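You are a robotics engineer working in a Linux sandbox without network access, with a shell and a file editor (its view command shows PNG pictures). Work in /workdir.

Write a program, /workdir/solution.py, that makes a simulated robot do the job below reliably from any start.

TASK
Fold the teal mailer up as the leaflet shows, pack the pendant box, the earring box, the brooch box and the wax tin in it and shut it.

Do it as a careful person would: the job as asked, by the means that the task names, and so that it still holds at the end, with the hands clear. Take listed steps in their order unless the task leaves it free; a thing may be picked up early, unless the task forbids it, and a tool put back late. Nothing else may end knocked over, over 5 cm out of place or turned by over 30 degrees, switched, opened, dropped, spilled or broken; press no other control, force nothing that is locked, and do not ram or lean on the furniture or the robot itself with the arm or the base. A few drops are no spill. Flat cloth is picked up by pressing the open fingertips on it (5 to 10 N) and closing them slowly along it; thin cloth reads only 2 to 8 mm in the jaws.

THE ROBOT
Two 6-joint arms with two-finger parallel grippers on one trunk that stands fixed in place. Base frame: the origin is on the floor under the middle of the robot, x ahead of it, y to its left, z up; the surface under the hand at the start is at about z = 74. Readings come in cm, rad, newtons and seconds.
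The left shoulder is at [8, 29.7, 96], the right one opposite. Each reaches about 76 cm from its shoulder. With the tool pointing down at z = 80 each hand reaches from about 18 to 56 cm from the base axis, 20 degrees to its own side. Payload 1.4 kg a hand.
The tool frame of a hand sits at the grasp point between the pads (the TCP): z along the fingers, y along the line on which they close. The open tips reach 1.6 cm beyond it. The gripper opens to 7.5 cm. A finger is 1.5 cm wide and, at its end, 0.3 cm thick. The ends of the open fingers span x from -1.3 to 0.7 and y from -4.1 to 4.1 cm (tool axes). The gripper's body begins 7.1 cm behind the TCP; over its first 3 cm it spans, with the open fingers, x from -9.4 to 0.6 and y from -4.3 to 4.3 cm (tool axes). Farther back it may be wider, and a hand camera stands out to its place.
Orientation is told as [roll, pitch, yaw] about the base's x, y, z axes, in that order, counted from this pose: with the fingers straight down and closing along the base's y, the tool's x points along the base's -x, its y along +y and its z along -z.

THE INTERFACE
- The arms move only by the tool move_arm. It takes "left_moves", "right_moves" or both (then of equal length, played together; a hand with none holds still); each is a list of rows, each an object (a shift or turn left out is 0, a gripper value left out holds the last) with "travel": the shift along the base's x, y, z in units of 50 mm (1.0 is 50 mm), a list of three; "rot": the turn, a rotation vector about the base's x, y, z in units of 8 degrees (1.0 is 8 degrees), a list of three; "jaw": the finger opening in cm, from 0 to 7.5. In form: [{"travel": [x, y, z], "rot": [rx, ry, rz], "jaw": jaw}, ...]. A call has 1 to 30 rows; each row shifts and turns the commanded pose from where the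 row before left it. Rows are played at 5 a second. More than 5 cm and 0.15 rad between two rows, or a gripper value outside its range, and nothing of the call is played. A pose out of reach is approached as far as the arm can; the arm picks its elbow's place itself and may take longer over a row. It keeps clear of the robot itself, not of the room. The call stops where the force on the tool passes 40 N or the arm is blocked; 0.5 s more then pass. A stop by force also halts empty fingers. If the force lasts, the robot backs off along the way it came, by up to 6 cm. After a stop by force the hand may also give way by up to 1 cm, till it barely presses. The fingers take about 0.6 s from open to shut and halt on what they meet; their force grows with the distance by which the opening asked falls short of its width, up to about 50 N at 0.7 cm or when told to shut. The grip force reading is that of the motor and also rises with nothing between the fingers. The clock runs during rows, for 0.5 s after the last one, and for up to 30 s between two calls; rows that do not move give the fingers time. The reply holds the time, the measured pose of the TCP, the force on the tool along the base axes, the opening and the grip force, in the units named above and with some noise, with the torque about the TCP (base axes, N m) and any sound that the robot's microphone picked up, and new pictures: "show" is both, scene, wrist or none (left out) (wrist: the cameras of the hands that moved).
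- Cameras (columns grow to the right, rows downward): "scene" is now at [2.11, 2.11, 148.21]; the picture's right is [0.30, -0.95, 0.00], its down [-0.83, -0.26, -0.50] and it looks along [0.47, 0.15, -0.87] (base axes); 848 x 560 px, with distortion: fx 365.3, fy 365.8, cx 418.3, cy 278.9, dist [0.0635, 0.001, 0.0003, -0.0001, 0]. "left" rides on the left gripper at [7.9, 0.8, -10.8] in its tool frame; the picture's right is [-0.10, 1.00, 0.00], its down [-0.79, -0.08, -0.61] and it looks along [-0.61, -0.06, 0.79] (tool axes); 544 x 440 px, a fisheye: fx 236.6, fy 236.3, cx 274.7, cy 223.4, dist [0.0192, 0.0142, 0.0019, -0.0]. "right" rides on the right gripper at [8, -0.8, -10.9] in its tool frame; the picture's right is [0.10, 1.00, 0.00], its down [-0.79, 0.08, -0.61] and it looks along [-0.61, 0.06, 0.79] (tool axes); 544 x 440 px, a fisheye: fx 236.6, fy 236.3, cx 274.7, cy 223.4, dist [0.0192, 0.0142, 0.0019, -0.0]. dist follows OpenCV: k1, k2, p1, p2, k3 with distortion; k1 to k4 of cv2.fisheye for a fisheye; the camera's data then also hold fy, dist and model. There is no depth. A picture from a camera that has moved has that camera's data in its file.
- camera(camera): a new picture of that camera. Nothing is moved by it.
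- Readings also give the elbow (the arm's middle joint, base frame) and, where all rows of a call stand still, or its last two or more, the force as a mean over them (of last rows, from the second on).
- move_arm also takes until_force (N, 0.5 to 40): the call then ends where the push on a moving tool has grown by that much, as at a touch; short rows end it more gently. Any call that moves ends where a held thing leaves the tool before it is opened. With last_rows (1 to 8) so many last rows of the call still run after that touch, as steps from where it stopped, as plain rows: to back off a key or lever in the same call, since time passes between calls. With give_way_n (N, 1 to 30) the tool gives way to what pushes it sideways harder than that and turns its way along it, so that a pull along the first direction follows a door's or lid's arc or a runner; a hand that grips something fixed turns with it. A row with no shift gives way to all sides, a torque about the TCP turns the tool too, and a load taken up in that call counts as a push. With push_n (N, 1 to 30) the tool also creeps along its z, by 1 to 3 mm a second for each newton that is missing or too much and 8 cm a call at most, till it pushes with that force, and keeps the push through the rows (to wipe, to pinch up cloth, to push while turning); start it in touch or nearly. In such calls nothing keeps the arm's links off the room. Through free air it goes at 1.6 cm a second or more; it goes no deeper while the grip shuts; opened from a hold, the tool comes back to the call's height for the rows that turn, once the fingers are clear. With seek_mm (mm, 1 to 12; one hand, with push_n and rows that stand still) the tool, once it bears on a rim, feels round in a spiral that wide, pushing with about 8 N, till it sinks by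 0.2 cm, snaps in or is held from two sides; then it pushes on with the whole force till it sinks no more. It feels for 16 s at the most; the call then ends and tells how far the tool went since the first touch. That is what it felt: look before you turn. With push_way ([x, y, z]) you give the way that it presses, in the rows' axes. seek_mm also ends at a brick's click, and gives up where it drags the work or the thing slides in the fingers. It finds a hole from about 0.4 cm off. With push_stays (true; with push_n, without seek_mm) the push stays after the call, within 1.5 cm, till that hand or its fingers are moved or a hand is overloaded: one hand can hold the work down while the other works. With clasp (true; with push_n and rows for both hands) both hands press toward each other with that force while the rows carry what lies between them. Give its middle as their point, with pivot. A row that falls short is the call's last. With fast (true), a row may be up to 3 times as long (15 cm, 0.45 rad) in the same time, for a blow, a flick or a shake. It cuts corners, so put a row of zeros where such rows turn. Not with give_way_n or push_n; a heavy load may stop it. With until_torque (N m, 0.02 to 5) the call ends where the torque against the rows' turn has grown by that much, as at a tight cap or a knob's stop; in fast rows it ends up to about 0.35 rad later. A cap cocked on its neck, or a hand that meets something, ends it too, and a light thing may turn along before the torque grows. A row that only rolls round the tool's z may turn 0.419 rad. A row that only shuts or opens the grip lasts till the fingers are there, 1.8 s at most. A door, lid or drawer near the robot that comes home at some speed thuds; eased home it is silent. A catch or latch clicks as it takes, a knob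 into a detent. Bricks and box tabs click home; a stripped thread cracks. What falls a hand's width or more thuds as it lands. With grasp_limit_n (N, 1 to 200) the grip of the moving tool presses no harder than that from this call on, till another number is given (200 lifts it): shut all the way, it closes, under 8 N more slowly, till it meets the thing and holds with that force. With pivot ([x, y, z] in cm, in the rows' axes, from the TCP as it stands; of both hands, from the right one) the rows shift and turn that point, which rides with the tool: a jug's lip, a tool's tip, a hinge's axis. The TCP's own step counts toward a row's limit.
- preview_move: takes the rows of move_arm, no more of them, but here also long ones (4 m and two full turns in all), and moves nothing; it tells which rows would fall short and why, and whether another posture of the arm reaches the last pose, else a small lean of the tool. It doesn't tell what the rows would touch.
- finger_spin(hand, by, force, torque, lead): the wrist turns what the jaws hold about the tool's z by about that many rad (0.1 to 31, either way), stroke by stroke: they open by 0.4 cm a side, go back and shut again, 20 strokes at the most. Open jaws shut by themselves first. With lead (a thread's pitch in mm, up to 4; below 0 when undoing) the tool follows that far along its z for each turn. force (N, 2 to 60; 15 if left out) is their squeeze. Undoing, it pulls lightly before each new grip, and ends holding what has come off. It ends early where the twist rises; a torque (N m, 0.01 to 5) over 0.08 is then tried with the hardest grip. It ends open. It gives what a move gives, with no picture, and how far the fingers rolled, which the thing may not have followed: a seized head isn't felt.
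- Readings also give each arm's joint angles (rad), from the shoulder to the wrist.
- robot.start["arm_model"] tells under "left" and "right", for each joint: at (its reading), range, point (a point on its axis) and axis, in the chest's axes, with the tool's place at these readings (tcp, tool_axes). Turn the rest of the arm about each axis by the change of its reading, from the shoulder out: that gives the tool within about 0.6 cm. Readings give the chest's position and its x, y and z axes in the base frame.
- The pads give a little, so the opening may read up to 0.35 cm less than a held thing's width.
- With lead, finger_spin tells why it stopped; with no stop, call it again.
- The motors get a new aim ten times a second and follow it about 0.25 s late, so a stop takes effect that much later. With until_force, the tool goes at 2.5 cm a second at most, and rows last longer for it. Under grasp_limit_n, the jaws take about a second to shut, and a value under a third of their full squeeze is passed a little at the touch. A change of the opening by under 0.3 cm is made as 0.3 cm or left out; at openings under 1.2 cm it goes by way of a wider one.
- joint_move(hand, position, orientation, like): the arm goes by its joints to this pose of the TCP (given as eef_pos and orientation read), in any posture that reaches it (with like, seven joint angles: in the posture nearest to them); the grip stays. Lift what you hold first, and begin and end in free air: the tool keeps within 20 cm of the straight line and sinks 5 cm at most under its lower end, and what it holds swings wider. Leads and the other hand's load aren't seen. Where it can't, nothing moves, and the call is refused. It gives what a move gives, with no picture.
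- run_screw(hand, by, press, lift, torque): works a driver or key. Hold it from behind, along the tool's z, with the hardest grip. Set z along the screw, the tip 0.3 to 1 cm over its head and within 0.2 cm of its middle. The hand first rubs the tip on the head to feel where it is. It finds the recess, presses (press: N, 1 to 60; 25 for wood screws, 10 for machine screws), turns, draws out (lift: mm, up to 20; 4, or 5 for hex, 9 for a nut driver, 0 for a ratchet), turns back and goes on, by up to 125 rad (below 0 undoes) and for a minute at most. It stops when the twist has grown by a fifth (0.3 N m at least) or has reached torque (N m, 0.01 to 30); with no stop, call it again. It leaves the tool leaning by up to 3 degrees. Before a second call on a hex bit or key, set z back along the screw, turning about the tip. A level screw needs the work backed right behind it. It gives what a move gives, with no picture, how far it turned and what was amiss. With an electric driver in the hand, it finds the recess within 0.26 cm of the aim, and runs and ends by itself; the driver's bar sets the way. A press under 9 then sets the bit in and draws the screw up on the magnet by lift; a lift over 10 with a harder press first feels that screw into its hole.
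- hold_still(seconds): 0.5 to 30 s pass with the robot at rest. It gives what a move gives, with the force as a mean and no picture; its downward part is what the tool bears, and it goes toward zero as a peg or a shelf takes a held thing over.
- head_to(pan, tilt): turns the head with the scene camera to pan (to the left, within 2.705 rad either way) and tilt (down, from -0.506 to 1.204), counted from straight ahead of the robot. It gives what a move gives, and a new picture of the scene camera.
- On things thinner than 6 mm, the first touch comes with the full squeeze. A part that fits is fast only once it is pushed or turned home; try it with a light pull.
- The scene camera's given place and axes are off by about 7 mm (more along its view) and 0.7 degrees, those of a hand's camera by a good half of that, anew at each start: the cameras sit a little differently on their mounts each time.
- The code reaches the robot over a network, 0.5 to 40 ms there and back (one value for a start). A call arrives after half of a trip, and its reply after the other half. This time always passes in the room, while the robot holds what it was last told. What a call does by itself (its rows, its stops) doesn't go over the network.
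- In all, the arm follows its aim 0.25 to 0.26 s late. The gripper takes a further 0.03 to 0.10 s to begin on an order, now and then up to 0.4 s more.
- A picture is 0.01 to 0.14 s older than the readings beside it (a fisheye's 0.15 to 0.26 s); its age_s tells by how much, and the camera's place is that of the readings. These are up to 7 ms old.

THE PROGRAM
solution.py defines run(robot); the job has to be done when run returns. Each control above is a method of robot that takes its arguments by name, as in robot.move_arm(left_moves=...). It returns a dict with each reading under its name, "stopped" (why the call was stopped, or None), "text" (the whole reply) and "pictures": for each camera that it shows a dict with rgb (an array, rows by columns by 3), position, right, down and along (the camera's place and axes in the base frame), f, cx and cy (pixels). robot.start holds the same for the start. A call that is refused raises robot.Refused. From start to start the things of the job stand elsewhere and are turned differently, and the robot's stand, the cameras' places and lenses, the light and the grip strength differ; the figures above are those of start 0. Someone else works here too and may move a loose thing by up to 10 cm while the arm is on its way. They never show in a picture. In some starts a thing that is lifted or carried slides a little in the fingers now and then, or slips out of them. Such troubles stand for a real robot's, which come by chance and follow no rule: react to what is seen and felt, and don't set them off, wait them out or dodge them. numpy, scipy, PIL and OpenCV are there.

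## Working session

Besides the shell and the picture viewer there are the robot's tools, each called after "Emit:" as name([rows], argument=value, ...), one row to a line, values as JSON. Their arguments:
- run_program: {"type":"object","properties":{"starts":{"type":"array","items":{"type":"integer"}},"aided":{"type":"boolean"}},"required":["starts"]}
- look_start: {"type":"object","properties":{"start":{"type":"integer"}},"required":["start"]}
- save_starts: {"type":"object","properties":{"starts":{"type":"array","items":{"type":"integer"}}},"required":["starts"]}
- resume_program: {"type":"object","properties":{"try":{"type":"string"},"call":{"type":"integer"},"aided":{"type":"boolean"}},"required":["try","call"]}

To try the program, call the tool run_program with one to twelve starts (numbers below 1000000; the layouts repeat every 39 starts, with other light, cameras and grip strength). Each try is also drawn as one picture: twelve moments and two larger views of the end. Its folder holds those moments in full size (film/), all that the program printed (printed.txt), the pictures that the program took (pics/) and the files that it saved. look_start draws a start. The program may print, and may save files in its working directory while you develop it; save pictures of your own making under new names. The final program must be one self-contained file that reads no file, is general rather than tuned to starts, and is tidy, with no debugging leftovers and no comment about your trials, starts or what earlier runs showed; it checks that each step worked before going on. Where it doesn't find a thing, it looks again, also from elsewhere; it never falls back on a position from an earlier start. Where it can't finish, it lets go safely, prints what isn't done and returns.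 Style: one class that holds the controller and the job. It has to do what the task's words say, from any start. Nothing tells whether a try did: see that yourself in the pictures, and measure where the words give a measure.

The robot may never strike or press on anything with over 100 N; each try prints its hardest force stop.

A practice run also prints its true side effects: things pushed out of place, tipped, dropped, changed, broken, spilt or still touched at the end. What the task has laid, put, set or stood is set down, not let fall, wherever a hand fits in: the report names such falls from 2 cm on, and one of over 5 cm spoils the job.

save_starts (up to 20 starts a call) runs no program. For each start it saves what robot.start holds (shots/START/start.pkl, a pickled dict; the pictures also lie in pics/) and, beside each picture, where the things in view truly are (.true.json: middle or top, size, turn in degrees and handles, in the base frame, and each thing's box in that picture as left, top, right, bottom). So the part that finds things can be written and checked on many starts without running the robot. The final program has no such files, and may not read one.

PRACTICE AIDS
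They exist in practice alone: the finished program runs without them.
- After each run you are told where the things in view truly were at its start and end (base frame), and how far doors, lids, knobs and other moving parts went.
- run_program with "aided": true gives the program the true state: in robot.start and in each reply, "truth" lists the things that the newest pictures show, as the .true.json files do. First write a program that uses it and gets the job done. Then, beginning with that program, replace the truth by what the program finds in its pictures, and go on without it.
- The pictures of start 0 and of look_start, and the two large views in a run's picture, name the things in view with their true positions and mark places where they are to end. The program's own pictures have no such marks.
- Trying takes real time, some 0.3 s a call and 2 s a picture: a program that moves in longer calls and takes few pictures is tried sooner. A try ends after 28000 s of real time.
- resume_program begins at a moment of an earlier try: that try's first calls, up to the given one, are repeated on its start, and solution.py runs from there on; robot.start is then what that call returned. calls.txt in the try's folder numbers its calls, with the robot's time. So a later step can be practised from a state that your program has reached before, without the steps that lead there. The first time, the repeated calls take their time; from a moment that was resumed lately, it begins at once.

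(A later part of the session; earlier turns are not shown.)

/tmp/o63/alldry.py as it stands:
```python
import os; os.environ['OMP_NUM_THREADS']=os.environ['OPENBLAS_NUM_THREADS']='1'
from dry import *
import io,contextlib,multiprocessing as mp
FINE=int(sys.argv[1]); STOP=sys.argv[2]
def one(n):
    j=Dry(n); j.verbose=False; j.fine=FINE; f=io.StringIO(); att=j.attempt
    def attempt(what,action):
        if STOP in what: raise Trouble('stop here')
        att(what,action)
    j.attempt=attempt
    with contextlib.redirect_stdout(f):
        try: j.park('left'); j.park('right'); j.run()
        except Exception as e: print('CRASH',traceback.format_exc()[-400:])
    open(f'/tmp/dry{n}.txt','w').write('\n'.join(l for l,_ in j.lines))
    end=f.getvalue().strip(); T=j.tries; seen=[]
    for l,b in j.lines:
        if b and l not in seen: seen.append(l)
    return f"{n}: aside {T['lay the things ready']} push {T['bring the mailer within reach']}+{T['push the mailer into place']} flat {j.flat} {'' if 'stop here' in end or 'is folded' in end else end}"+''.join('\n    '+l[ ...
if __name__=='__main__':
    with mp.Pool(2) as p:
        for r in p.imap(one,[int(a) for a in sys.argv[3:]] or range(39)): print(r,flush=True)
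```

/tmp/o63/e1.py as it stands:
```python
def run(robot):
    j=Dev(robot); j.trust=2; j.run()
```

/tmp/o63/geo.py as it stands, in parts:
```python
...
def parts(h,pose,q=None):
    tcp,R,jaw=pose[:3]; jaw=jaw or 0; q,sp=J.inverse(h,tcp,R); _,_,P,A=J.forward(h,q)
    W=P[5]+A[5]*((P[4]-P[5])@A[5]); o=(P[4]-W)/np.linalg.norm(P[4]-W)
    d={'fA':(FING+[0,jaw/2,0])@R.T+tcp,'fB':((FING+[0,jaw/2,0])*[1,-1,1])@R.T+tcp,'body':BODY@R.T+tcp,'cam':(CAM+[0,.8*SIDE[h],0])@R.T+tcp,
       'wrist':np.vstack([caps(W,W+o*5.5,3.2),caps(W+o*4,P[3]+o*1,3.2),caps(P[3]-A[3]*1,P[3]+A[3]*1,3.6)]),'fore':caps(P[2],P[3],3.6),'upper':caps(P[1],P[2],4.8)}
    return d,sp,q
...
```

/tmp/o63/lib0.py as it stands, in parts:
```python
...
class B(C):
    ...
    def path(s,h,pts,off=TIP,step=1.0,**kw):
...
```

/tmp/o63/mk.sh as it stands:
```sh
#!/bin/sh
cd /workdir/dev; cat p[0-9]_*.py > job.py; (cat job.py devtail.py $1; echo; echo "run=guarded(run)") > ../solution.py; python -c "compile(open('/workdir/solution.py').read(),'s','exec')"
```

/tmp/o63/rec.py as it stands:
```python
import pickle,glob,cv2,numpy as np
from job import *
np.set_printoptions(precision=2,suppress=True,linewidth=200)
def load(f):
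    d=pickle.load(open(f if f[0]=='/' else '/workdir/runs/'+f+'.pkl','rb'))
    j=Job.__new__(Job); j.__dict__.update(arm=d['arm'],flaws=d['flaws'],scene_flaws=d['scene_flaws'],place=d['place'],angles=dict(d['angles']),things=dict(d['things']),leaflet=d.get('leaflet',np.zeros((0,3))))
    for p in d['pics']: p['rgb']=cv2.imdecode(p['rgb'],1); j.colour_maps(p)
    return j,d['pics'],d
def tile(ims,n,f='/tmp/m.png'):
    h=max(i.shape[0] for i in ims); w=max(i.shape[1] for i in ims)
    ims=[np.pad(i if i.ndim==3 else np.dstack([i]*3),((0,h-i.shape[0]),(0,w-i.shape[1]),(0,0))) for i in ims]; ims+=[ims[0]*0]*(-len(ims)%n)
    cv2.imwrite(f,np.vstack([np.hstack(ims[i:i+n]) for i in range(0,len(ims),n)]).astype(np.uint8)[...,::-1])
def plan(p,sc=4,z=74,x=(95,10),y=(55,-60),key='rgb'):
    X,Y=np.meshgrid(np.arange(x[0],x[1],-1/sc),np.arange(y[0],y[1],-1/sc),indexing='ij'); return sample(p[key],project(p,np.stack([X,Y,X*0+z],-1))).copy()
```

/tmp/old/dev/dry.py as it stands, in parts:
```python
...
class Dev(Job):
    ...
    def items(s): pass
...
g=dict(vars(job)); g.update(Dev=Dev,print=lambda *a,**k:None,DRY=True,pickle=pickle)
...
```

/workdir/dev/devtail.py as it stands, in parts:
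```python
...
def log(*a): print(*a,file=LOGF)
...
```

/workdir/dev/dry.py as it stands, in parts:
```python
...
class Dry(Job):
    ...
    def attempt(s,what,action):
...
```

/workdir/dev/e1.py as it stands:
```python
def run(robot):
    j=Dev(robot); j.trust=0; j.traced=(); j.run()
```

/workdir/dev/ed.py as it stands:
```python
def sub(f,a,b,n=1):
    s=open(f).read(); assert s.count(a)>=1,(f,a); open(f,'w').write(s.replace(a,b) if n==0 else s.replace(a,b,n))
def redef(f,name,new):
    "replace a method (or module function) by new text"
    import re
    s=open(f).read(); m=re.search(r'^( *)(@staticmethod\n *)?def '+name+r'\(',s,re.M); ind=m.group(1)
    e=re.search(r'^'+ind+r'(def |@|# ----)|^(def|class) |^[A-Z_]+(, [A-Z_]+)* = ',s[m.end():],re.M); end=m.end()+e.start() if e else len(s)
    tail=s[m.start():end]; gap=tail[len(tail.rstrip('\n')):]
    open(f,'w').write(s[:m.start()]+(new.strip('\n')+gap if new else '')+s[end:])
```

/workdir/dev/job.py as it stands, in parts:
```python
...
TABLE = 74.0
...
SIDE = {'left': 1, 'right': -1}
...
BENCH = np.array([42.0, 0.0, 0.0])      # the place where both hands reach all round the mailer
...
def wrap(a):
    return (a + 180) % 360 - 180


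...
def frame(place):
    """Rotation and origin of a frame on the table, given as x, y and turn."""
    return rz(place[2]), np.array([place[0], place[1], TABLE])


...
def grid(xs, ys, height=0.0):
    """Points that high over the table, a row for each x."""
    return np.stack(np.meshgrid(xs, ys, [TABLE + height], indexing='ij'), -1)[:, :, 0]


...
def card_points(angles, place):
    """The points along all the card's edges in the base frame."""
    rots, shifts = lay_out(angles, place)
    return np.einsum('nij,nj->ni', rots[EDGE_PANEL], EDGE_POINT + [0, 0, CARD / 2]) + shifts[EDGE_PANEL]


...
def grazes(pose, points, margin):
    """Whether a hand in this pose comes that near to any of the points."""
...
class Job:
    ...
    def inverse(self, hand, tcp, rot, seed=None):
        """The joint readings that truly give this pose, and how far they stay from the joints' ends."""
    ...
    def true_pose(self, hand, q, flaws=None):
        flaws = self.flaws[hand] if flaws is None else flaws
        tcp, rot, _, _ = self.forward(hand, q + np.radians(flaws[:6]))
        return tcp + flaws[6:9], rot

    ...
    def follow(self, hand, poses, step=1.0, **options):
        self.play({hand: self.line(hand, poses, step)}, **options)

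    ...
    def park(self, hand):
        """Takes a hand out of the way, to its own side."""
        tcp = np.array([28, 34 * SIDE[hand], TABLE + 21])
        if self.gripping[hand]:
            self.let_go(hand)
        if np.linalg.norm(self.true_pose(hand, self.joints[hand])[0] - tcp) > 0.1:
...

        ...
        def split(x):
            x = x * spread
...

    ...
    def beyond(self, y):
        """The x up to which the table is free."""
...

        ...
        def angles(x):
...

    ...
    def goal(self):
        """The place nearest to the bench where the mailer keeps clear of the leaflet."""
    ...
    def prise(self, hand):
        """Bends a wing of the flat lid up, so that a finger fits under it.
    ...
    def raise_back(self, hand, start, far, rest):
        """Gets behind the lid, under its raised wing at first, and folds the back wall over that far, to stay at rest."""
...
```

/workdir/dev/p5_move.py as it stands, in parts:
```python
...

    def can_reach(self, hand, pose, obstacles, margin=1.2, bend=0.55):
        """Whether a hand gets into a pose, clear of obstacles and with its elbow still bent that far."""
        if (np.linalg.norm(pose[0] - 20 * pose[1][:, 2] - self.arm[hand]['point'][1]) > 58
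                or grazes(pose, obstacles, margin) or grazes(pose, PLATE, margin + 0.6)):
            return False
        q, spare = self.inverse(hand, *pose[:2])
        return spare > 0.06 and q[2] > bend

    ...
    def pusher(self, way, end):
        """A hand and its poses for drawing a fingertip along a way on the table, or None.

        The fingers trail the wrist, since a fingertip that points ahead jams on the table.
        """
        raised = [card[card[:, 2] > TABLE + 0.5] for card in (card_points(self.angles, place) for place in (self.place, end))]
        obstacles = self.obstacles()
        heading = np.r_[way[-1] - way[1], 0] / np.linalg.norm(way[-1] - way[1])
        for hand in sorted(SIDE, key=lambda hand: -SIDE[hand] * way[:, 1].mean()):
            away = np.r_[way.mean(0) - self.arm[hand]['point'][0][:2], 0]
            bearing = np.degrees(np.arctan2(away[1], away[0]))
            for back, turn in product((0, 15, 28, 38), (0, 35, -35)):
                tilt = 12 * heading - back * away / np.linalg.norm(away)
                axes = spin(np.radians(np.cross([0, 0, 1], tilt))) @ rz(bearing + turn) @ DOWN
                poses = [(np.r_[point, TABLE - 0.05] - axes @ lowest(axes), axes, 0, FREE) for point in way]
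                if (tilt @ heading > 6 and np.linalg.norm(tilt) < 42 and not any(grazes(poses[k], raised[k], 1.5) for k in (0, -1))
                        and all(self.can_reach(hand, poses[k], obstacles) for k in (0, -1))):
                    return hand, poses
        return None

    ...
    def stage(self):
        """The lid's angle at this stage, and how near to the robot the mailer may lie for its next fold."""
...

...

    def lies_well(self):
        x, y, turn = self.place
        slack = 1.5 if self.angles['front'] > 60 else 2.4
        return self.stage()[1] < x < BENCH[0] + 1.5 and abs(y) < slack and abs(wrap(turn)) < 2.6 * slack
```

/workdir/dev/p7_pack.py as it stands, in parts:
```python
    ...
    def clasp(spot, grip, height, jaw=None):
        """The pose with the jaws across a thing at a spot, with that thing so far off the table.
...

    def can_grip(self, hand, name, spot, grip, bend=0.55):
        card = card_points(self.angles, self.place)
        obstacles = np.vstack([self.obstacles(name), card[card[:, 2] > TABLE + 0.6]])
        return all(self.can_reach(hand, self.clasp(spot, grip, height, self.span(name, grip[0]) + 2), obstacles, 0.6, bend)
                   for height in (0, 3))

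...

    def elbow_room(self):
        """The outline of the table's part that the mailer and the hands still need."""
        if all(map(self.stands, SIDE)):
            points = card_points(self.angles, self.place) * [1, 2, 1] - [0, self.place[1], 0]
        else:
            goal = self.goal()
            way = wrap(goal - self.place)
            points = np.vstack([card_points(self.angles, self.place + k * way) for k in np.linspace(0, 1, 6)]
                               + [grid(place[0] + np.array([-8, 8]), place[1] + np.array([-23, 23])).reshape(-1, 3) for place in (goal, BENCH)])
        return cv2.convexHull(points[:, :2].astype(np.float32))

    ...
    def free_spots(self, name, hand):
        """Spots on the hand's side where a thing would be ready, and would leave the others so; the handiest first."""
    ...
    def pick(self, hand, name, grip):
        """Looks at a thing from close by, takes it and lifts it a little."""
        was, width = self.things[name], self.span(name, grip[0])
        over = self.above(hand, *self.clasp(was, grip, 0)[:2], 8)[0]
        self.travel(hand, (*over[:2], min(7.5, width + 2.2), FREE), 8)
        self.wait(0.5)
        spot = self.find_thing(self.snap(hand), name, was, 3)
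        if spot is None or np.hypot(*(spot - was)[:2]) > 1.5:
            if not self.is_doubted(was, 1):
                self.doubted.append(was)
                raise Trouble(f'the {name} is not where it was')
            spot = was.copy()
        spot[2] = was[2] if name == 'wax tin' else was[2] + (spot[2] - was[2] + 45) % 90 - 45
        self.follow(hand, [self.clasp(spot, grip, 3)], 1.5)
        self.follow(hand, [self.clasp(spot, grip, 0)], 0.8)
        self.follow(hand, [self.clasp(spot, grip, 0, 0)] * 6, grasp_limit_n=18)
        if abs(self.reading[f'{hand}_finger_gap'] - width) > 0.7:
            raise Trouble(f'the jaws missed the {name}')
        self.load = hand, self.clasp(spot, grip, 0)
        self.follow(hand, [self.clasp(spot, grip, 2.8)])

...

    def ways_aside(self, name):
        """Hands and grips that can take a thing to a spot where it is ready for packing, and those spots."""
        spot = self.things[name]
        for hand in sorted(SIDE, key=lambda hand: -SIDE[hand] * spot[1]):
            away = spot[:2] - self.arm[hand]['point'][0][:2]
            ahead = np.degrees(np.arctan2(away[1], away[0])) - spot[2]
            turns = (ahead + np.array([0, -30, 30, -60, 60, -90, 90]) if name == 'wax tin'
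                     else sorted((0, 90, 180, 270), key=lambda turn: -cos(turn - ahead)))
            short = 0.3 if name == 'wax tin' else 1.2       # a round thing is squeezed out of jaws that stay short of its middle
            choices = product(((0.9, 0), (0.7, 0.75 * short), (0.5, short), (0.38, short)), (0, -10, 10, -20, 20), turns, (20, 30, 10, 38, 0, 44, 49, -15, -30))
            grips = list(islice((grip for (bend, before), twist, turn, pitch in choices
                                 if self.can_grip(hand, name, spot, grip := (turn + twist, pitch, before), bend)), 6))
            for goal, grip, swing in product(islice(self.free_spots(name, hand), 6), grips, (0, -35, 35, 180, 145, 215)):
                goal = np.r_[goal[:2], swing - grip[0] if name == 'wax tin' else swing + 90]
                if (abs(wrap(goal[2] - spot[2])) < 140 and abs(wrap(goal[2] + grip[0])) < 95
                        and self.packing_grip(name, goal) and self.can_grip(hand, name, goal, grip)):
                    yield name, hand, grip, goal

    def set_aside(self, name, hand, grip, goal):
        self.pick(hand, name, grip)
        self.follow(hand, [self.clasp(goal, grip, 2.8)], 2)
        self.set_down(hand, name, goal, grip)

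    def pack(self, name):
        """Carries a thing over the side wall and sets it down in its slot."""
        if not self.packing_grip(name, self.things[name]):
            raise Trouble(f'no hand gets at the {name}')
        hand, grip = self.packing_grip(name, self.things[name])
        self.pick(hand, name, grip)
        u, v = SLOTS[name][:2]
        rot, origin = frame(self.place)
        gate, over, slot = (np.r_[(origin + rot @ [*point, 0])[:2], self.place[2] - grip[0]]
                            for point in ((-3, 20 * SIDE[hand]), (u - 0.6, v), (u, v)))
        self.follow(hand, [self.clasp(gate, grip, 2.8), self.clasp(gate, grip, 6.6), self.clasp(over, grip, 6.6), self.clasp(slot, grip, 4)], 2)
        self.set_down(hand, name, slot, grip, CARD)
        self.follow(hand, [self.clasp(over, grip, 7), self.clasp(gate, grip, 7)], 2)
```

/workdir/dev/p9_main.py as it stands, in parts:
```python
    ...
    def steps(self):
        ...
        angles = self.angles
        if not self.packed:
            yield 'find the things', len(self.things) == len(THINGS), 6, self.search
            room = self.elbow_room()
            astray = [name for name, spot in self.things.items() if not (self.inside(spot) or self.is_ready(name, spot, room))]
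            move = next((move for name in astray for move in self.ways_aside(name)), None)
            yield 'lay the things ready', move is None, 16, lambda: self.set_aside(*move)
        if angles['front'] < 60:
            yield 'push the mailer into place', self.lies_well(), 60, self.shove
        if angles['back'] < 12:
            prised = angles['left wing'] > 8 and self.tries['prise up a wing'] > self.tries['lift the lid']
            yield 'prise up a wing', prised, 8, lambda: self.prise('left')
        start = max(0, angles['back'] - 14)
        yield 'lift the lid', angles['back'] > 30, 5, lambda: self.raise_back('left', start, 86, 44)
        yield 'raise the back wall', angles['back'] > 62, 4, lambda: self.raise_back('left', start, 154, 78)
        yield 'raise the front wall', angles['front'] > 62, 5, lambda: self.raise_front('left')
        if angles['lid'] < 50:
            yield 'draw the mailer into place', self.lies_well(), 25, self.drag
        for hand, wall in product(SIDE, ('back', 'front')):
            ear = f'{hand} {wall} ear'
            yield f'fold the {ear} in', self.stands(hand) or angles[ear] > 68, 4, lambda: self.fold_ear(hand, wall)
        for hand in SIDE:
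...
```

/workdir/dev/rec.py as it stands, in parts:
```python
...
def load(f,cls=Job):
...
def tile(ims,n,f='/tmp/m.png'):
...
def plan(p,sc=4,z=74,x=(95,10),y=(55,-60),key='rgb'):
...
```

View /tmp/m.png

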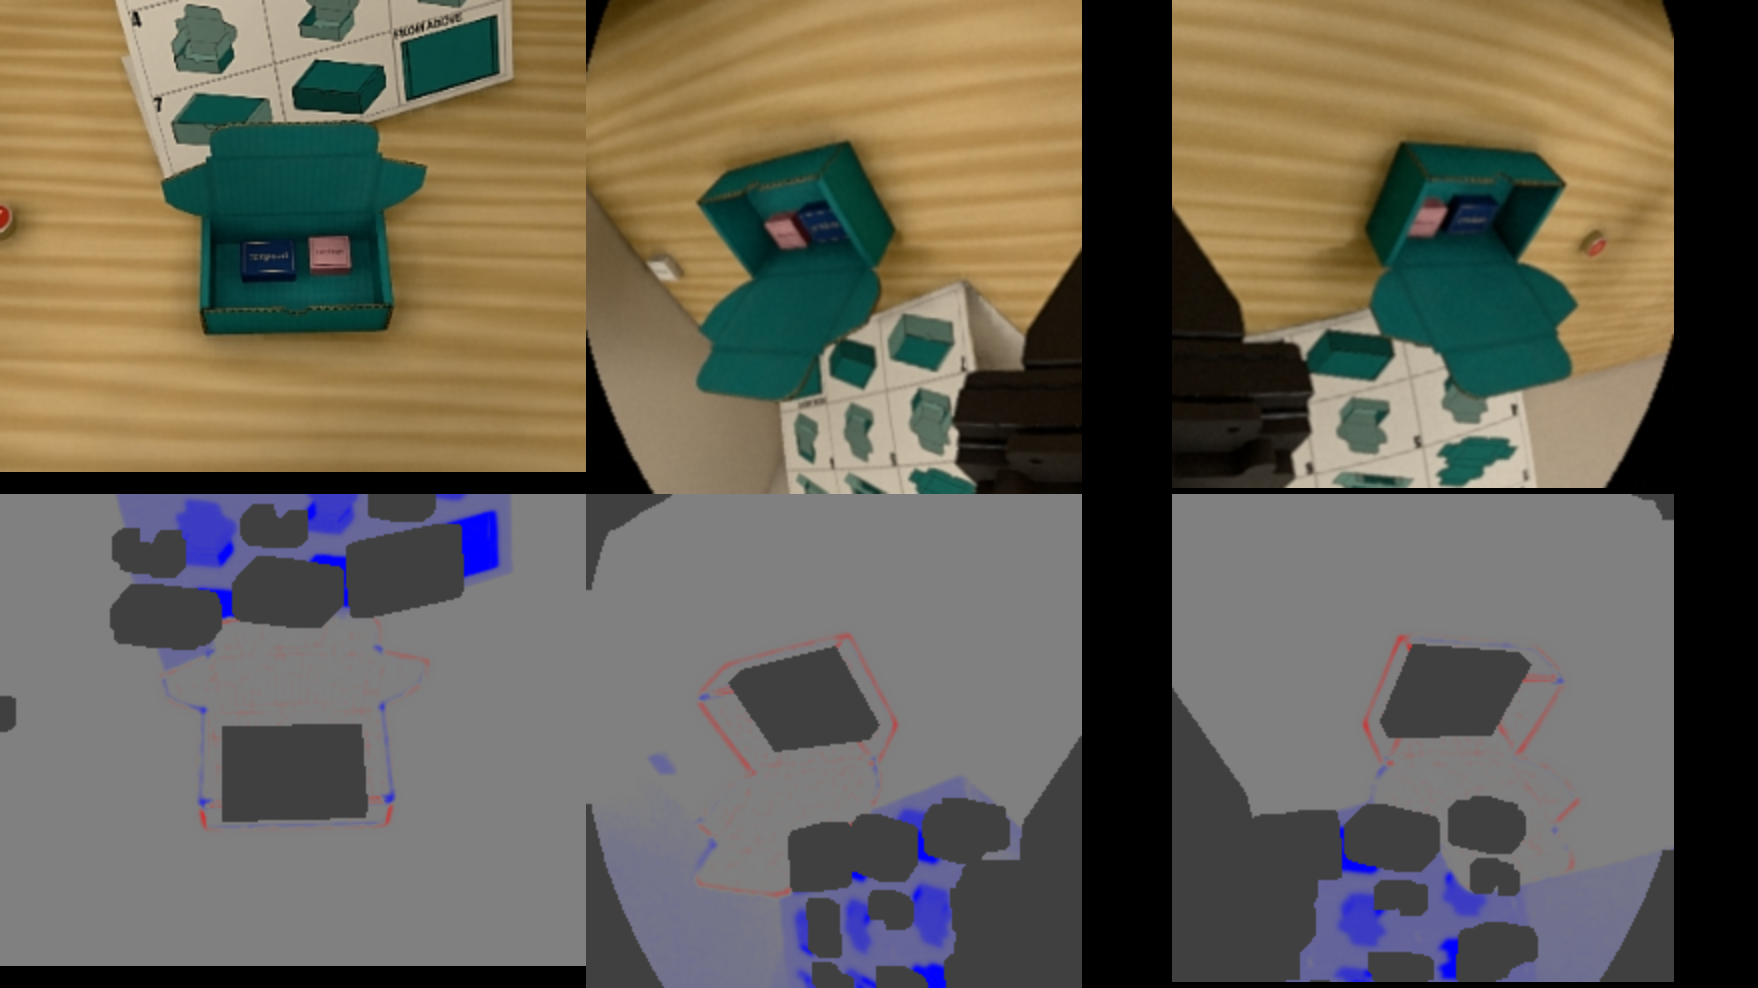

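```bash
cd /workdir/dev; cat > /tmp/b.py <<'E'
import sys; sys.path.insert(0,'/workdir/dev')
from rec import *
prev=None; ims=[]
for k in range(0,27):
    d=pickle.load(open(f'/workdir/runs/067_start17/rec{k:02}.pkl','rb')); im=cv2.imdecode(d['pics'][0]['rgb'],1); g=im[55:160,290:520].mean(2).astype(np.float32)
    if prev is not None:
        s=cv2.phaseCorrelate(prev,g)[0]
        if np.hypot(*s)>.4: print(k,np.round(s,1),d['place'],d['got'][0]); ims+=[pim[30:400,200:620],im[30:400,200:620]]
    prev=g; pim=im
tile(ims[:8],4)
E
python /tmp/b.py; grep -v "wrist" ../runs/067_start17/log.txt | sed 's/| BAD.*//' | head -30 | paste -sd' ' | cut -c1-1500
```

```text
8 [27.3 -1.9] [31.55 -0.82 -4.7 ] [31.57 -0.79 -4.58]
11 [0.6 0. ] [34.65 -0.39 -0.7 ] [34.64 -0.38 -0.53]
   [54] t66 P[ 28.9  12.  -27. ] err [0. 0. 0.] |   1 lay the things ready    [69] t97 P[ 28.9  12.  -27. ] err [ 0. -0.  0.] |   2 lay the things ready #1    [83] t123 P[ 28.9  12.  -27. ] err [-0. -0.  0.] |   3 push the mailer into place    [90] t141 P[ 32.2   3.3 -26.9] err [0.3 0.  0.1] |   4 push the mailer into place #1    [97] t165 P[ 30.8  -1.1 -13.3] err [0.4 0.  0.2] |   5 push the mailer into place #2    [104] t187 P[30.8 -0.5 -7.5] err [ 0.4 -0.   0.2] |   6 push the mailer into place #3    [111] t208 P[31.5 -0.8 -4.6] err [0.4 0.  0.2] |   7 prise up a wing    [126] t234 P[31.6 -0.8 -4.7] err [0.4 0.1 0.3] | Lwing=14?  8 lift the lid    [140] t275 P[31.6 -0.8 -4.6] err [ 0.5 -0.   0.2] | back=41? Lwing=17?  9 push the mailer into place #4    [147] t297 P[33.5 -0.9  6.8] err [0.5 0.1 0.2] |   10 push the mailer into place #5    [154] t314 P[34.7 -0.4 -0.7] err [0.4 0.1 0.2] |   11 raise the back wall    [169] t358 P[34.6 -0.4 -0.5] err [0.4 0.1 0.3] | back=81? lid=4?  12 push the mailer into place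 #6    [176] t380 P[40.6  0.5 -1.6] err [0.4 0.3 0.2] | back=76?  13 raise the front wall    [194] t430 P[41.   0.4 -2.8] err [0.5 0.3 0.2] | front=80? back=69?  14 fold the left back ear in    [208] t476 P[41.   0.4 -2.8] err [0.5 0.3 0.3] | LbackE=78?  15 fold the left front ear in
```

View /tmp/m.png

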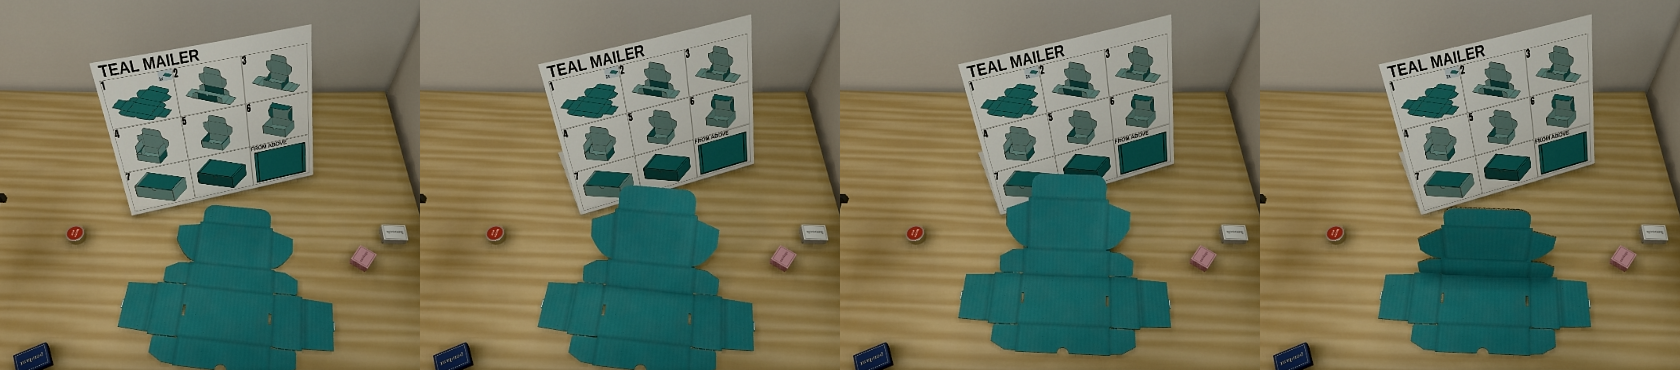

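```bash
cd /workdir/dev; cat > /tmp/b.py <<'E'
import sys; sys.path.insert(0,'/workdir/dev')
from rec import *
import dry
j,pics,d=load('067_start17/rec07'); im=plan(pics[0],6,x=(95,30),y=(40,-35)); j2,p2,_=load('067_start17/rec08'); im2=plan(p2[0],6,x=(95,30),y=(40,-35))
px=lambda P:np.c_[(40-P[:,1])*6,(95-P[:,0])*6].astype(np.int32)
for i in(im,im2): cv2.polylines(i,[px(j.leaflet)],False,(255,0,0))
D=dry.Dry(17); D.leaflet=j.leaflet; D.place=d['got'][0]; D.things={}; D.fine=1; D.park('left'); D.park('right'); D.angles['left wing']=14
pl=D.play
def play(paths,**o):
    for h,p in paths.items():
        for q,jaw,_ in p[::2]:
            if h=='left':
                P=dry.parts(h,(*D.true_pose(h,q),7.5))[0]
                for k,X in P.items():
                    X=X[(X[:,2]<95)]
                    for a in px(X[::3]):
                        if 0<=a[0]<im.shape[1] and 0<=a[1]<im.shape[0]: im[a[1],a[0]]=(0,0,255)
    pl(paths,**o)
D.play=play
D.attempt('lift',lambda:D.raise_back('left',0,86,44))
tile([im,im2,pics[1]['rgb'],p2[1]['rgb']],4)
E
python /tmp/b.py; grep -n "def parts" -A22 geo.py
```

```text
lift  l fing/obst 0.1@raise_ba:1049;  l body/obst 0.1@raise_ba:1051;  l wrist/obst 1.4@raise_ba:1051;
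26:def parts(h,pose,q=None):
27-    tcp,R,jaw=pose[:3]; jaw=jaw or 0; q,sp=J.inverse(h,tcp,R); _,_,P,A=J.forward(h,q)
28-    W=P[5]+A[5]*((P[4]-P[5])@A[5]); o=(P[4]-W)/np.linalg.norm(P[4]-W)
29-    d={'fA':(FING+[0,jaw/2,0])@R.T+tcp,'fB':((FING+[0,jaw/2,0])*[1,-1,1])@R.T+tcp,'body':BODY@R.T+tcp,'cam':(CAM+[0,.8*SIDE[h],0])@R.T+tcp,
30-       'wrist':np.vstack([caps(W,W+o*5.5,3.2),caps(W+o*4,P[3]+o*1,3.2),caps(P[3]-A[3]*1,P[3]+A[3]*1,3.6)]),'fore':caps(P[2],P[3],3.6),'upper':caps(P[1],P[2],4.8)}
31-    return d,sp,q
32-def panel_d(X,name,poses):
33-    rot,sh=poses[name]; F,O=frame(J.place); L=((X-O)@F-sh)@rot; poly=PANELS[name][3]
34-    a=poly[None]; b=np.roll(poly,-1,0)[None]; p=L[:,None,:2]
35-    t=np.clip(((p-a)*(b-a)).sum(2)/((b-a)**2).sum(2),0,1); d=np.linalg.norm(p-a-t[...,None]*(b-a),axis=2).min(1)
36-    ins=(((a[...,1]>p[...,1])!=(b[...,1]>p[...,1]))&(p[...,0]<a[...,0]+(p[...,1]-a[...,1])*(b[...,0]-a[...,0])/(b[...,1]-a[...,1]+1e-12))).sum(1)%2==1
37-    return np.hypot(np.where(ins,0,d),L[:,2]-CARD/2)-CARD/2
38-def plate(X): return np.hypot(np.maximum(X[:,0]-16.5,0),np.maximum(np.abs(X[:,2]-84.2)-2.8,0)).min()
39-def both(**k):
40-    o={}
41-    for n,v in k.items():
42-        n=n.replace('_',' ')
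43-        if n in PANELS: o[n]=v
44-        else: o['left '+n]=v; o['right '+n]=v
45-    return o
46-def check(L=None,R=None,angles={},lim=1.0,skip=(),tag=''):
47-    poses=fold(angles); out=[]; D={}
48-    for h,p in(('left',L),('right',R)):
```

View /tmp/m.png

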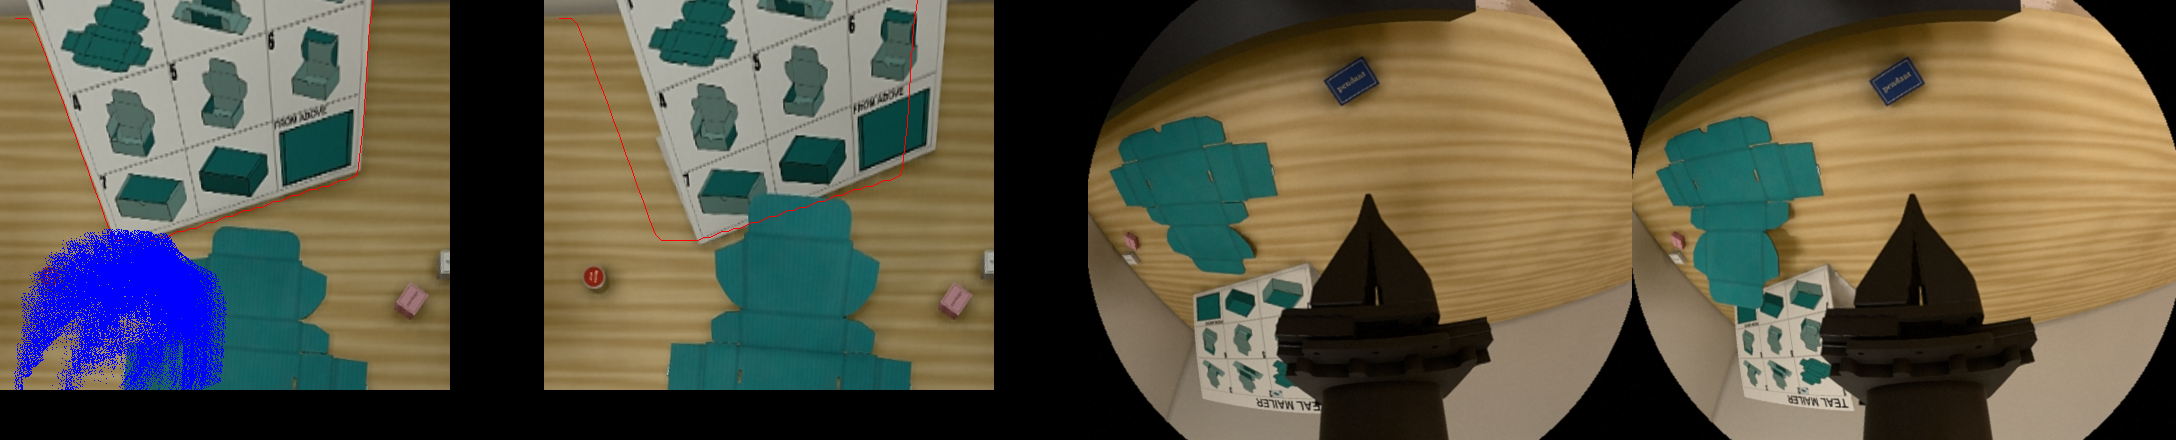

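```bash
cd /workdir/dev; cat > /tmp/b.py <<'E'
import sys; sys.path.insert(0,'/workdir/dev')
from dry import *
# sweep of the left hand in the mailer's frame
for what,start,far,rest,back in (('prise',0,0,0,0),('lift',0,86,44,0),('raise',26,154,78,40)):
    D=Dry(3); D.place=np.array([36.,0,0]); D.things={}; D.verbose=False; D.park('left'); D.park('right'); pl=D.play; pts=[]
    def play(paths,**o):
        for q,jaw,_ in paths.get('left',[]):
            pts.append(np.vstack(list(parts('left',(*D.true_pose('left',q),7.5))[0].values()))[::3]-[36,0,74])
        pl(paths,**o)
    D.play=play; D.attempt(what,(lambda:D.prise('left')) if what=='prise' else lambda:D.raise_back('left',start,far,rest)); P=np.vstack(pts)
    for z0,z1 in((0,8),(8,16),(16,28)): print(what,z0,[f'{v}:{P[m,0].max():.0f}' for v in range(0,40,3) if (m:=(abs(P[:,1]-v)<1.5)&(P[:,2]>z0)&(P[:,2]<z1)).any()])
for n in range(39):
    D=Dry(n); g=D.goal(); D.angles['back']=40; g2=D.goal()
    r=[min(D.beyond(s*np.arange(8,28.))) for s in(1,-1)]
    if min(r)-g[0]<29 or min(r)-g2[0]<28: print(n,D.table[0],g,g2,'room',np.round(r-g[0]),np.round(r-g2[0]))
E
python /tmp/b.py
```

```text
prise 0 ['0:19', '3:19', '6:18', '9:18', '12:18', '15:19', '18:17', '21:15']
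prise 8 ['0:21', '3:21', '6:21', '9:21', '12:21', '15:21', '18:20', '21:18', '24:16', '27:14', '30:10', '33:7', '36:0']
prise 16 ['0:21', '3:21', '6:20', '9:21', '12:21', '15:20', '18:20', '21:20', '24:19', '27:18', '30:16', '33:13', '36:11', '39:6']
lift 0 ['6:18', '9:18', '12:20', '15:23', '18:24', '21:23', '24:23', '27:23']
lift 8 ['3:14', '6:18', '9:20', '12:22', '15:23', '18:23', '21:23', '24:23', '27:22', '30:22', '33:19', '36:11']
lift 16 ['3:8', '6:14', '9:17', '12:21', '15:21', '18:20', '21:23', '24:22', '27:21', '30:21', '33:20', '36:17', '39:10']
raise 0 ['6:17', '9:18', '12:20', '15:22', '18:22', '21:22', '24:22']
raise 8 ['3:14', '6:16', '9:17', '12:20', '15:23', '18:23', '21:23', '24:23', '27:23', '30:21', '33:19', '36:1']
raise 16 ['3:8', '6:14', '9:17', '12:20', '15:20', '18:20', '21:21', '24:21', '27:21', '30:20', '33:19', '36:17', '39:9']
0 19.5 [33.5  1.  -3. ] [37.5  0.   0. ] room [30. 26.] [26. 22.]
1 23.5 [40.5  0.   0. ] [42.  0.  0.] room [28. 31.] [26. 29.]
6 18.0 [39.5 -1.   0. ] [42.  0.  0.] room [24. 30.] [22. 27.]
8 19.0 [33. -1.  0.] [37.5 -1.   0. ] room [27. 28.] [22. 24.]
10 18.0 [30.5  0.   0. ] [35.5  0.   0. ] room [26. 27.] [22. 22.]
13 23.5 [37.5  0.   0. ] [41.5  0.   0. ] room [26. 29.] [22. 25.]
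14 18 [35.5  0.   0. ] [39.5  0.   0. ] room [28. 63.] [24. 59.]
15 18 [39.5  1.   0. ] [42.  0.  0.] room [30. 25.] [27. 23.]
16 24.7 [40.7  0.   0. ] [42.  0.  0.] room [27. 35.] [26. 34.]
17 19.0 [31. -1. -3.] [35.5  0.   0. ] room [24. 31.] [20. 27.]
19 23.5 [41.  0.  0.] [42.  0.  0.] room [30. 28.] [29. 27.]
21 18 [41.  0.  0.] [42.  0.  0.] room [24. 44.] [23. 43.]
22 18 [37.  0. -3.] [41.  0.  0.] room [28. 26.] [24. 22.]
23 18 [32.5  0.  -3. ] [36.5  0.   0. ] room [28. 26.] [24. 22.]
27 23.5 [38.5  0.   0. ] [42.  0.  0.] room [28. 27.] [24. 24.]
28 18 [35.5  1.   0. ] [39.5  0.   0. ] room [28. 26.] [24. 22.]
29 23.5 [41.  0.  0.] [42.  0.  0.] room [27. 28.] [26. 27.]
30 18 [38.5  0.   0. ] [42.  0.  0.] room [60. 25.] [56. 22.]
31 18 [41.  0.  0.] [42.  0.  0.] room [29. 26.] [28. 25.]
32 18 [34.  1. -3.] [38.  0.  0.] room [28. 26.] [24. 22.]
35 18 [33.5  1.   0. ] [37.5  0.   0. ] room [29. 24.] [25. 20.]
36 23.5 [41.  0.  0.] [42.  0.  0.] room [29. 27.] [28. 26.]
38 18 [36.  0.  0.] [40.5  0.   0. ] room [27. 28.] [22. 23.]
```

```bash
cd /workdir/dev; cat > /tmp/e.py <<'E'
import sys; sys.path.insert(0,'/workdir/dev')
from ed import *
redef('p5_move.py','goal','''    def clearance(self, points):
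        return (self.beyond(points[:, 1]) - points[:, 0]).min()

    def lid_room(self, place):
        """For each hand, how far it stays from the leaflet when it gets behind the lid. 3 is plenty."""
        back = self.stage()[0]
        rot, origin = frame(place)
        sweep = np.array([[24 - back / 20 if back < 62 else 0, v, 0] for v in range(12, 31, 2)])
        return {hand: min(3, self.clearance(sweep * [1, side, 1] @ rot.T + origin)) for hand, side in SIDE.items()}

    def goal(self):
        """The place nearest to the bench where the mailer and a hand behind it keep clear of the leaflet."""
        back, nearest = self.stage()
        places = product(np.arange(nearest + 1.5, 42.1 if back else 41.1, 0.5), (-1, 0, 1), (-3, 0, 3))
        for place in sorted(places, key=lambda place: np.linalg.norm((place - BENCH) * [1, 1.5, 0.6])):
            if min(max(self.lid_room(place).values()), self.clearance(card_points({'back': back}, place))) > 2:
                return np.array(place, float)
        return np.array([nearest + 1.2, 0, 0])
''')
redef('p5_move.py','lies_well','''    def lies_well(self):
        x, y, turn = self.place
        nearest = self.stage()[1]
        farthest = BENCH[0] + 1.5 if max(self.lid_room(self.place).values()) > 0.8 else nearest + 1.8
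        slack = 1.5 if self.angles['front'] > 60 else 2.4
        return nearest < x < farthest and abs(y) < slack and abs(wrap(turn)) < 2.6 * slack
''')
sub('p9_main.py','''        if angles['back'] < 12:
            prised = angles['left wing'] > 8 and self.tries['prise up a wing'] > self.tries['lift the lid']
            yield 'prise up a wing', prised, 8, lambda: self.prise('left')
''','''        lifter = max(SIDE, key=self.lid_room(self.place).get)
        if angles['back'] < 12:
            prised = angles[f'{lifter} wing'] > 8 and self.tries['prise up a wing'] > self.tries['lift the lid']
            yield 'prise up a wing', prised, 8, lambda: self.prise(lifter)
''')
sub('p9_main.py',"self.raise_back('left', ","self.raise_back(lifter, ",0)
redef('p7_pack.py','elbow_room','''    def elbow_room(self):
        """The outline of the table's part that the mailer and the hands still need."""
        goal = self.goal()
        way = wrap(goal - self.place)
        points = [card_points(self.angles, self.place + k * way) for k in np.linspace(0, 1, 6)]
        wide = 18 if all(map(self.stands, SIDE)) else 23
        points += [grid(x + np.array([-8, 8]), y + np.array([-wide, wide])).reshape(-1, 3) for x, y, _ in (goal, BENCH)]
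        return cv2.convexHull(np.vstack(points)[:, :2].astype(np.float32))
''')
sub('p7_pack.py','''    def can_grip(self, hand, name, spot, grip, bend=0.55):
        card = card_points(self.angles, self.place)
        obstacles = np.vstack([self.obstacles(name), card[card[:, 2] > TABLE + 0.6]])
''','''    def can_grip(self, hand, name, spot, grip, bend=0.55):
        obstacles = np.vstack([self.obstacles(name), self.raised(self.place)])
''')
sub('p5_move.py','''        raised = [card[card[:, 2] > TABLE + 0.5] for card in (card_points(self.angles, place) for place in (self.place, end))]
        obstacles = self.obstacles()
''','''        obstacles, raised = self.obstacles(), (self.raised(self.place), self.raised(end))
''')
sub('p5_move.py','''    def can_reach(''','''    def raised(self, place):
        """Points on the edges of the card that stand off the table."""
        card = card_points(self.angles, place)
        return card[card[:, 2] > TABLE + 0.6]

    def can_reach(''')
sub('p7_pack.py','''    def ways_aside(self, name):''','''    def is_open(self, start, goal):
        """Whether a thing can be carried low from one spot to another, past the mailer's walls."""
        walls = self.raised(self.place)
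        gaps = cKDTree(walls[walls[:, 2] > TABLE + 2, :2]).query(np.linspace(start, goal, 20)[:, :2])[0]
        return gaps.min() > min(gaps[0], 7) - 0.3

    def ways_aside(self, name):''')
sub('p7_pack.py',"""            for goal, grip, swing in product(islice(self.free_spots(name, hand), 6), grips, (0, -35, 35, 180, 145, 215)):""",
"""            goals = islice((goal for goal in self.free_spots(name, hand) if self.is_open(spot, goal)), 6)
            for goal, grip, swing in product(goals, grips, (0, -35, 35, 180, 145, 215)):""")
sub('p7_pack.py',"self.follow(hand, [self.clasp(spot, grip, 2.8)])","self.follow(hand, [self.clasp(spot, grip, 3.3)])")
sub('p7_pack.py',"[self.clasp(goal, grip, 2.8)], 2)","[self.clasp(goal, grip, 3.3)], 2)")
sub('p7_pack.py',"""        self.follow(hand, [self.clasp(gate, grip, 2.8), self.clasp(gate, grip, 6.6), self.clasp(over, grip, 6.6), self.clasp(slot, grip, 4)], 2)
""","""        self.follow(hand, [self.clasp(at, grip, height) for at, height in ((gate, 3.3), (gate, 8), (over, 8), (slot, 4))], 2)
""")
E
python /tmp/e.py; ./mk.sh e1.py; time python alldry.py 1 'front wall' 0 6 8 10 13 17 21 22 35 38 43; cat /tmp/dry43.txt | head -5
```

```text
0: aside 2 push 4 
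6: aside 4 push 3 
8: aside 3 push 5 
10: aside 3 push 11 
    lay the things ready r broo [ 49. -13. 111.] g[270  20   0] -> [ 38. -31.  90.]  r fing/obst 0.2@pick:1303;  r body/obst 1.1@pick:1312;
13: aside 4 push 3 
    lay the things ready r broo [ 61. -41. -88.] g[20 38  0] -> [ 38. -29. 270.]  r fing/obst 0.2@pick:1303;  r body/obst 1.3@pick:1312;
17: aside 4 push 6 
    push the mailer into place [42.   0.7 -2.1] r wrist/lid 0.2@shove:960;  r wrist/tuck 0.2@shove:960;
21: aside 3 push 1 
22: aside 4 push 3 
35: aside 4 push 3 
38: aside 2 push 5 
    lay the things ready r earr [  32.  -19. -125.] g[180  10   0] -> [ 52. -35. 235.]  r cam/obst 0.7@set_down:1321;
43: aside 3 push 2 
lay the things ready l pend [  58.   16. -144.] g[90 30  0] -> [ 48.  31. 270.] 
lay the things ready r earr [ 69. -26. 102.] g[270  44   0] -> [ 50. -39.  90.] 
lay the things ready r broo [ 46. -31. -18.] g[ 0 20  0] -> [ 38. -31.  90.] 
push the mailer into place [ 41.4  -1.1 -10.8]
push the mailer into place [42.8  0.  -0.7]
real	2m4.961s
user	3m46.013s
sys	0m0.122s
```

```bash
cd /workdir/dev; cat > /tmp/b.py <<'E'
import sys; sys.path.insert(0,'/workdir/dev')
from dry import *
D=Dry(43); print(D.things, Dry(4).things['wax tin']); s=D.things['wax tin']; ob=D.obstacles('wax tin')
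away=s[:2]-D.arm['left']['point'][0][:2]; a=np.degrees(np.arctan2(away[1],away[0]))
for p in (44,49,52):
  for b in (0,.3,.6):
    o=[]
    for h in (0,3):
        pose=D.clasp(s,(a-s[2],p,b),h,5.8); q,sp=D.inverse('left',*pose[:2]); o+=[round(q[2],2),round(sp,2),grazes(pose,ob,.6),round(np.linalg.norm(pose[0]-20*pose[1][:,2]-D.arm['left']['point'][1]),1)]
    pose=D.clasp(s,(a-s[2],p,b),0,5.8); print(p,b,*o,'cam',parts('left',pose)[0]['cam'][:,2].min().round(1)-74)
E
python /tmp/b.py; grep -n "^CAM\|^BODY\|^FING" geo.py | cut -c1-250
```

```text
{'pendant box': array([  57.8,   16.1, -144. ]), 'earring box': array([ 69.1, -25.8, 102. ]), 'brooch box': array([ 45.6, -31.5, -18. ]), 'wax tin': array([ 72.5,   8.6, -78. ])} [ 72.1   9.7 -78. ]
44 0 0.5 -1.0 True 54.4 0.5 -1.0 False 54.2 cam 2.299999999999997
44 0.3 0.5 -1.0 True 54.1 0.5 -1.0 False 53.9 cam 2.299999999999997
44 0.6 0.5 -1.0 True 53.8 0.5 -1.0 False 53.6 cam 2.299999999999997
49 0 0.3 -1.0 True 53.2 0.31 -1.0 False 52.9 cam 1.0
49 0.3 0.37 0.34 True 52.9 0.35 0.32 False 52.6 cam 1.0
49 0.6 0.49 0.46 True 52.6 0.48 0.45 False 52.3 cam 1.0
52 0 0.6 0.57 True 52.6 0.61 0.57 False 52.3 cam 0.29999999999999716
52 0.3 0.66 0.63 True 52.3 0.67 0.63 False 52.0 cam 0.29999999999999716
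52 0.6 0.71 0.68 True 52.0 0.72 0.68 False 51.7 cam 0.29999999999999716
18:FING=np.vstack([slab([(0.7,1.6),(-.3,1.6),(-3.5,-2),(.7,-2)]),slab([(.7,-2),(-3.5,-2),(-6.2,-4.2),(.7,-4.2)]),slab([(.7,-4.2),(-6.2,-4.2),(-9.5,-5.5),(.7,-5.5)]),hull_pts(box((-9.5,.7),(0,2.0),(-5.5,-7.1)),.6)])
20:BODY=np.vstack([hull_pts(box((-9.4,.6),(-4.3,4.3),(-7.1,-9.3)),.7),hull_pts(cyl(-4.4,3,-9,-17),.8)])
21:CAM=np.vstack([hull_pts(box((6.6,9.6),(-1.4,1.4),(-9.6,-12.8)),.7),hull_pts(box((-2,7),(-.5,.5),(-11,-12)),.7)])
```

```bash
cd /workdir/dev; python - <<'E'
from ed import *
sub('p7_pack.py',"(20, 30, 10, 38, 0, 44, 49, -15, -30)","(20, 30, 10, 38, 0, 44, 48, 51, -15, -30)")
sub('p7_pack.py',"(0.38, short)","(0.33, short)")
E
./mk.sh e1.py; python alldry.py 0 'front wall' 43; cat > lg.sh <<'E'
#!/bin/bash
# compact log:  ./lg.sh 073_start56 [from]
python - "$@" <<'P'
import sys,re
L=open(f'/workdir/runs/{sys.argv[1]}/log.txt').read(); a=int(sys.argv[2]) if len(sys.argv)>2 else 0; b=int(sys.argv[3]) if len(sys.argv)>3 else 999
for blk in re.split(r'\n(?=\d+ [a-z])',L):
    k=re.match(r'\d+',blk); k=int(k[0]) if k else 0
    if not a<=k<=b: continue
    s=' '.join(blk.split()); s=re.sub(r',? (pend|earr|broo|wax) +\[[^\]]*\]','',s); s=re.sub(r'\| BAD \|','|',s); s=re.sub(r' cpu \d+| t\d+|the |mailer into place|\|','',s); s=re.sub(r'seat_tab heard: click \[.*?\] \[.*?\]','click',s)
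    s=re.sub(r'err \[[^\]]*\] ','',s) if '-e' not in sys.argv else s
    print(re.sub(r' +',' ',s.replace('[ ','['))[:260])
P
E
chmod +x lg.sh
```

```text
43: aside 4 push 2 
```

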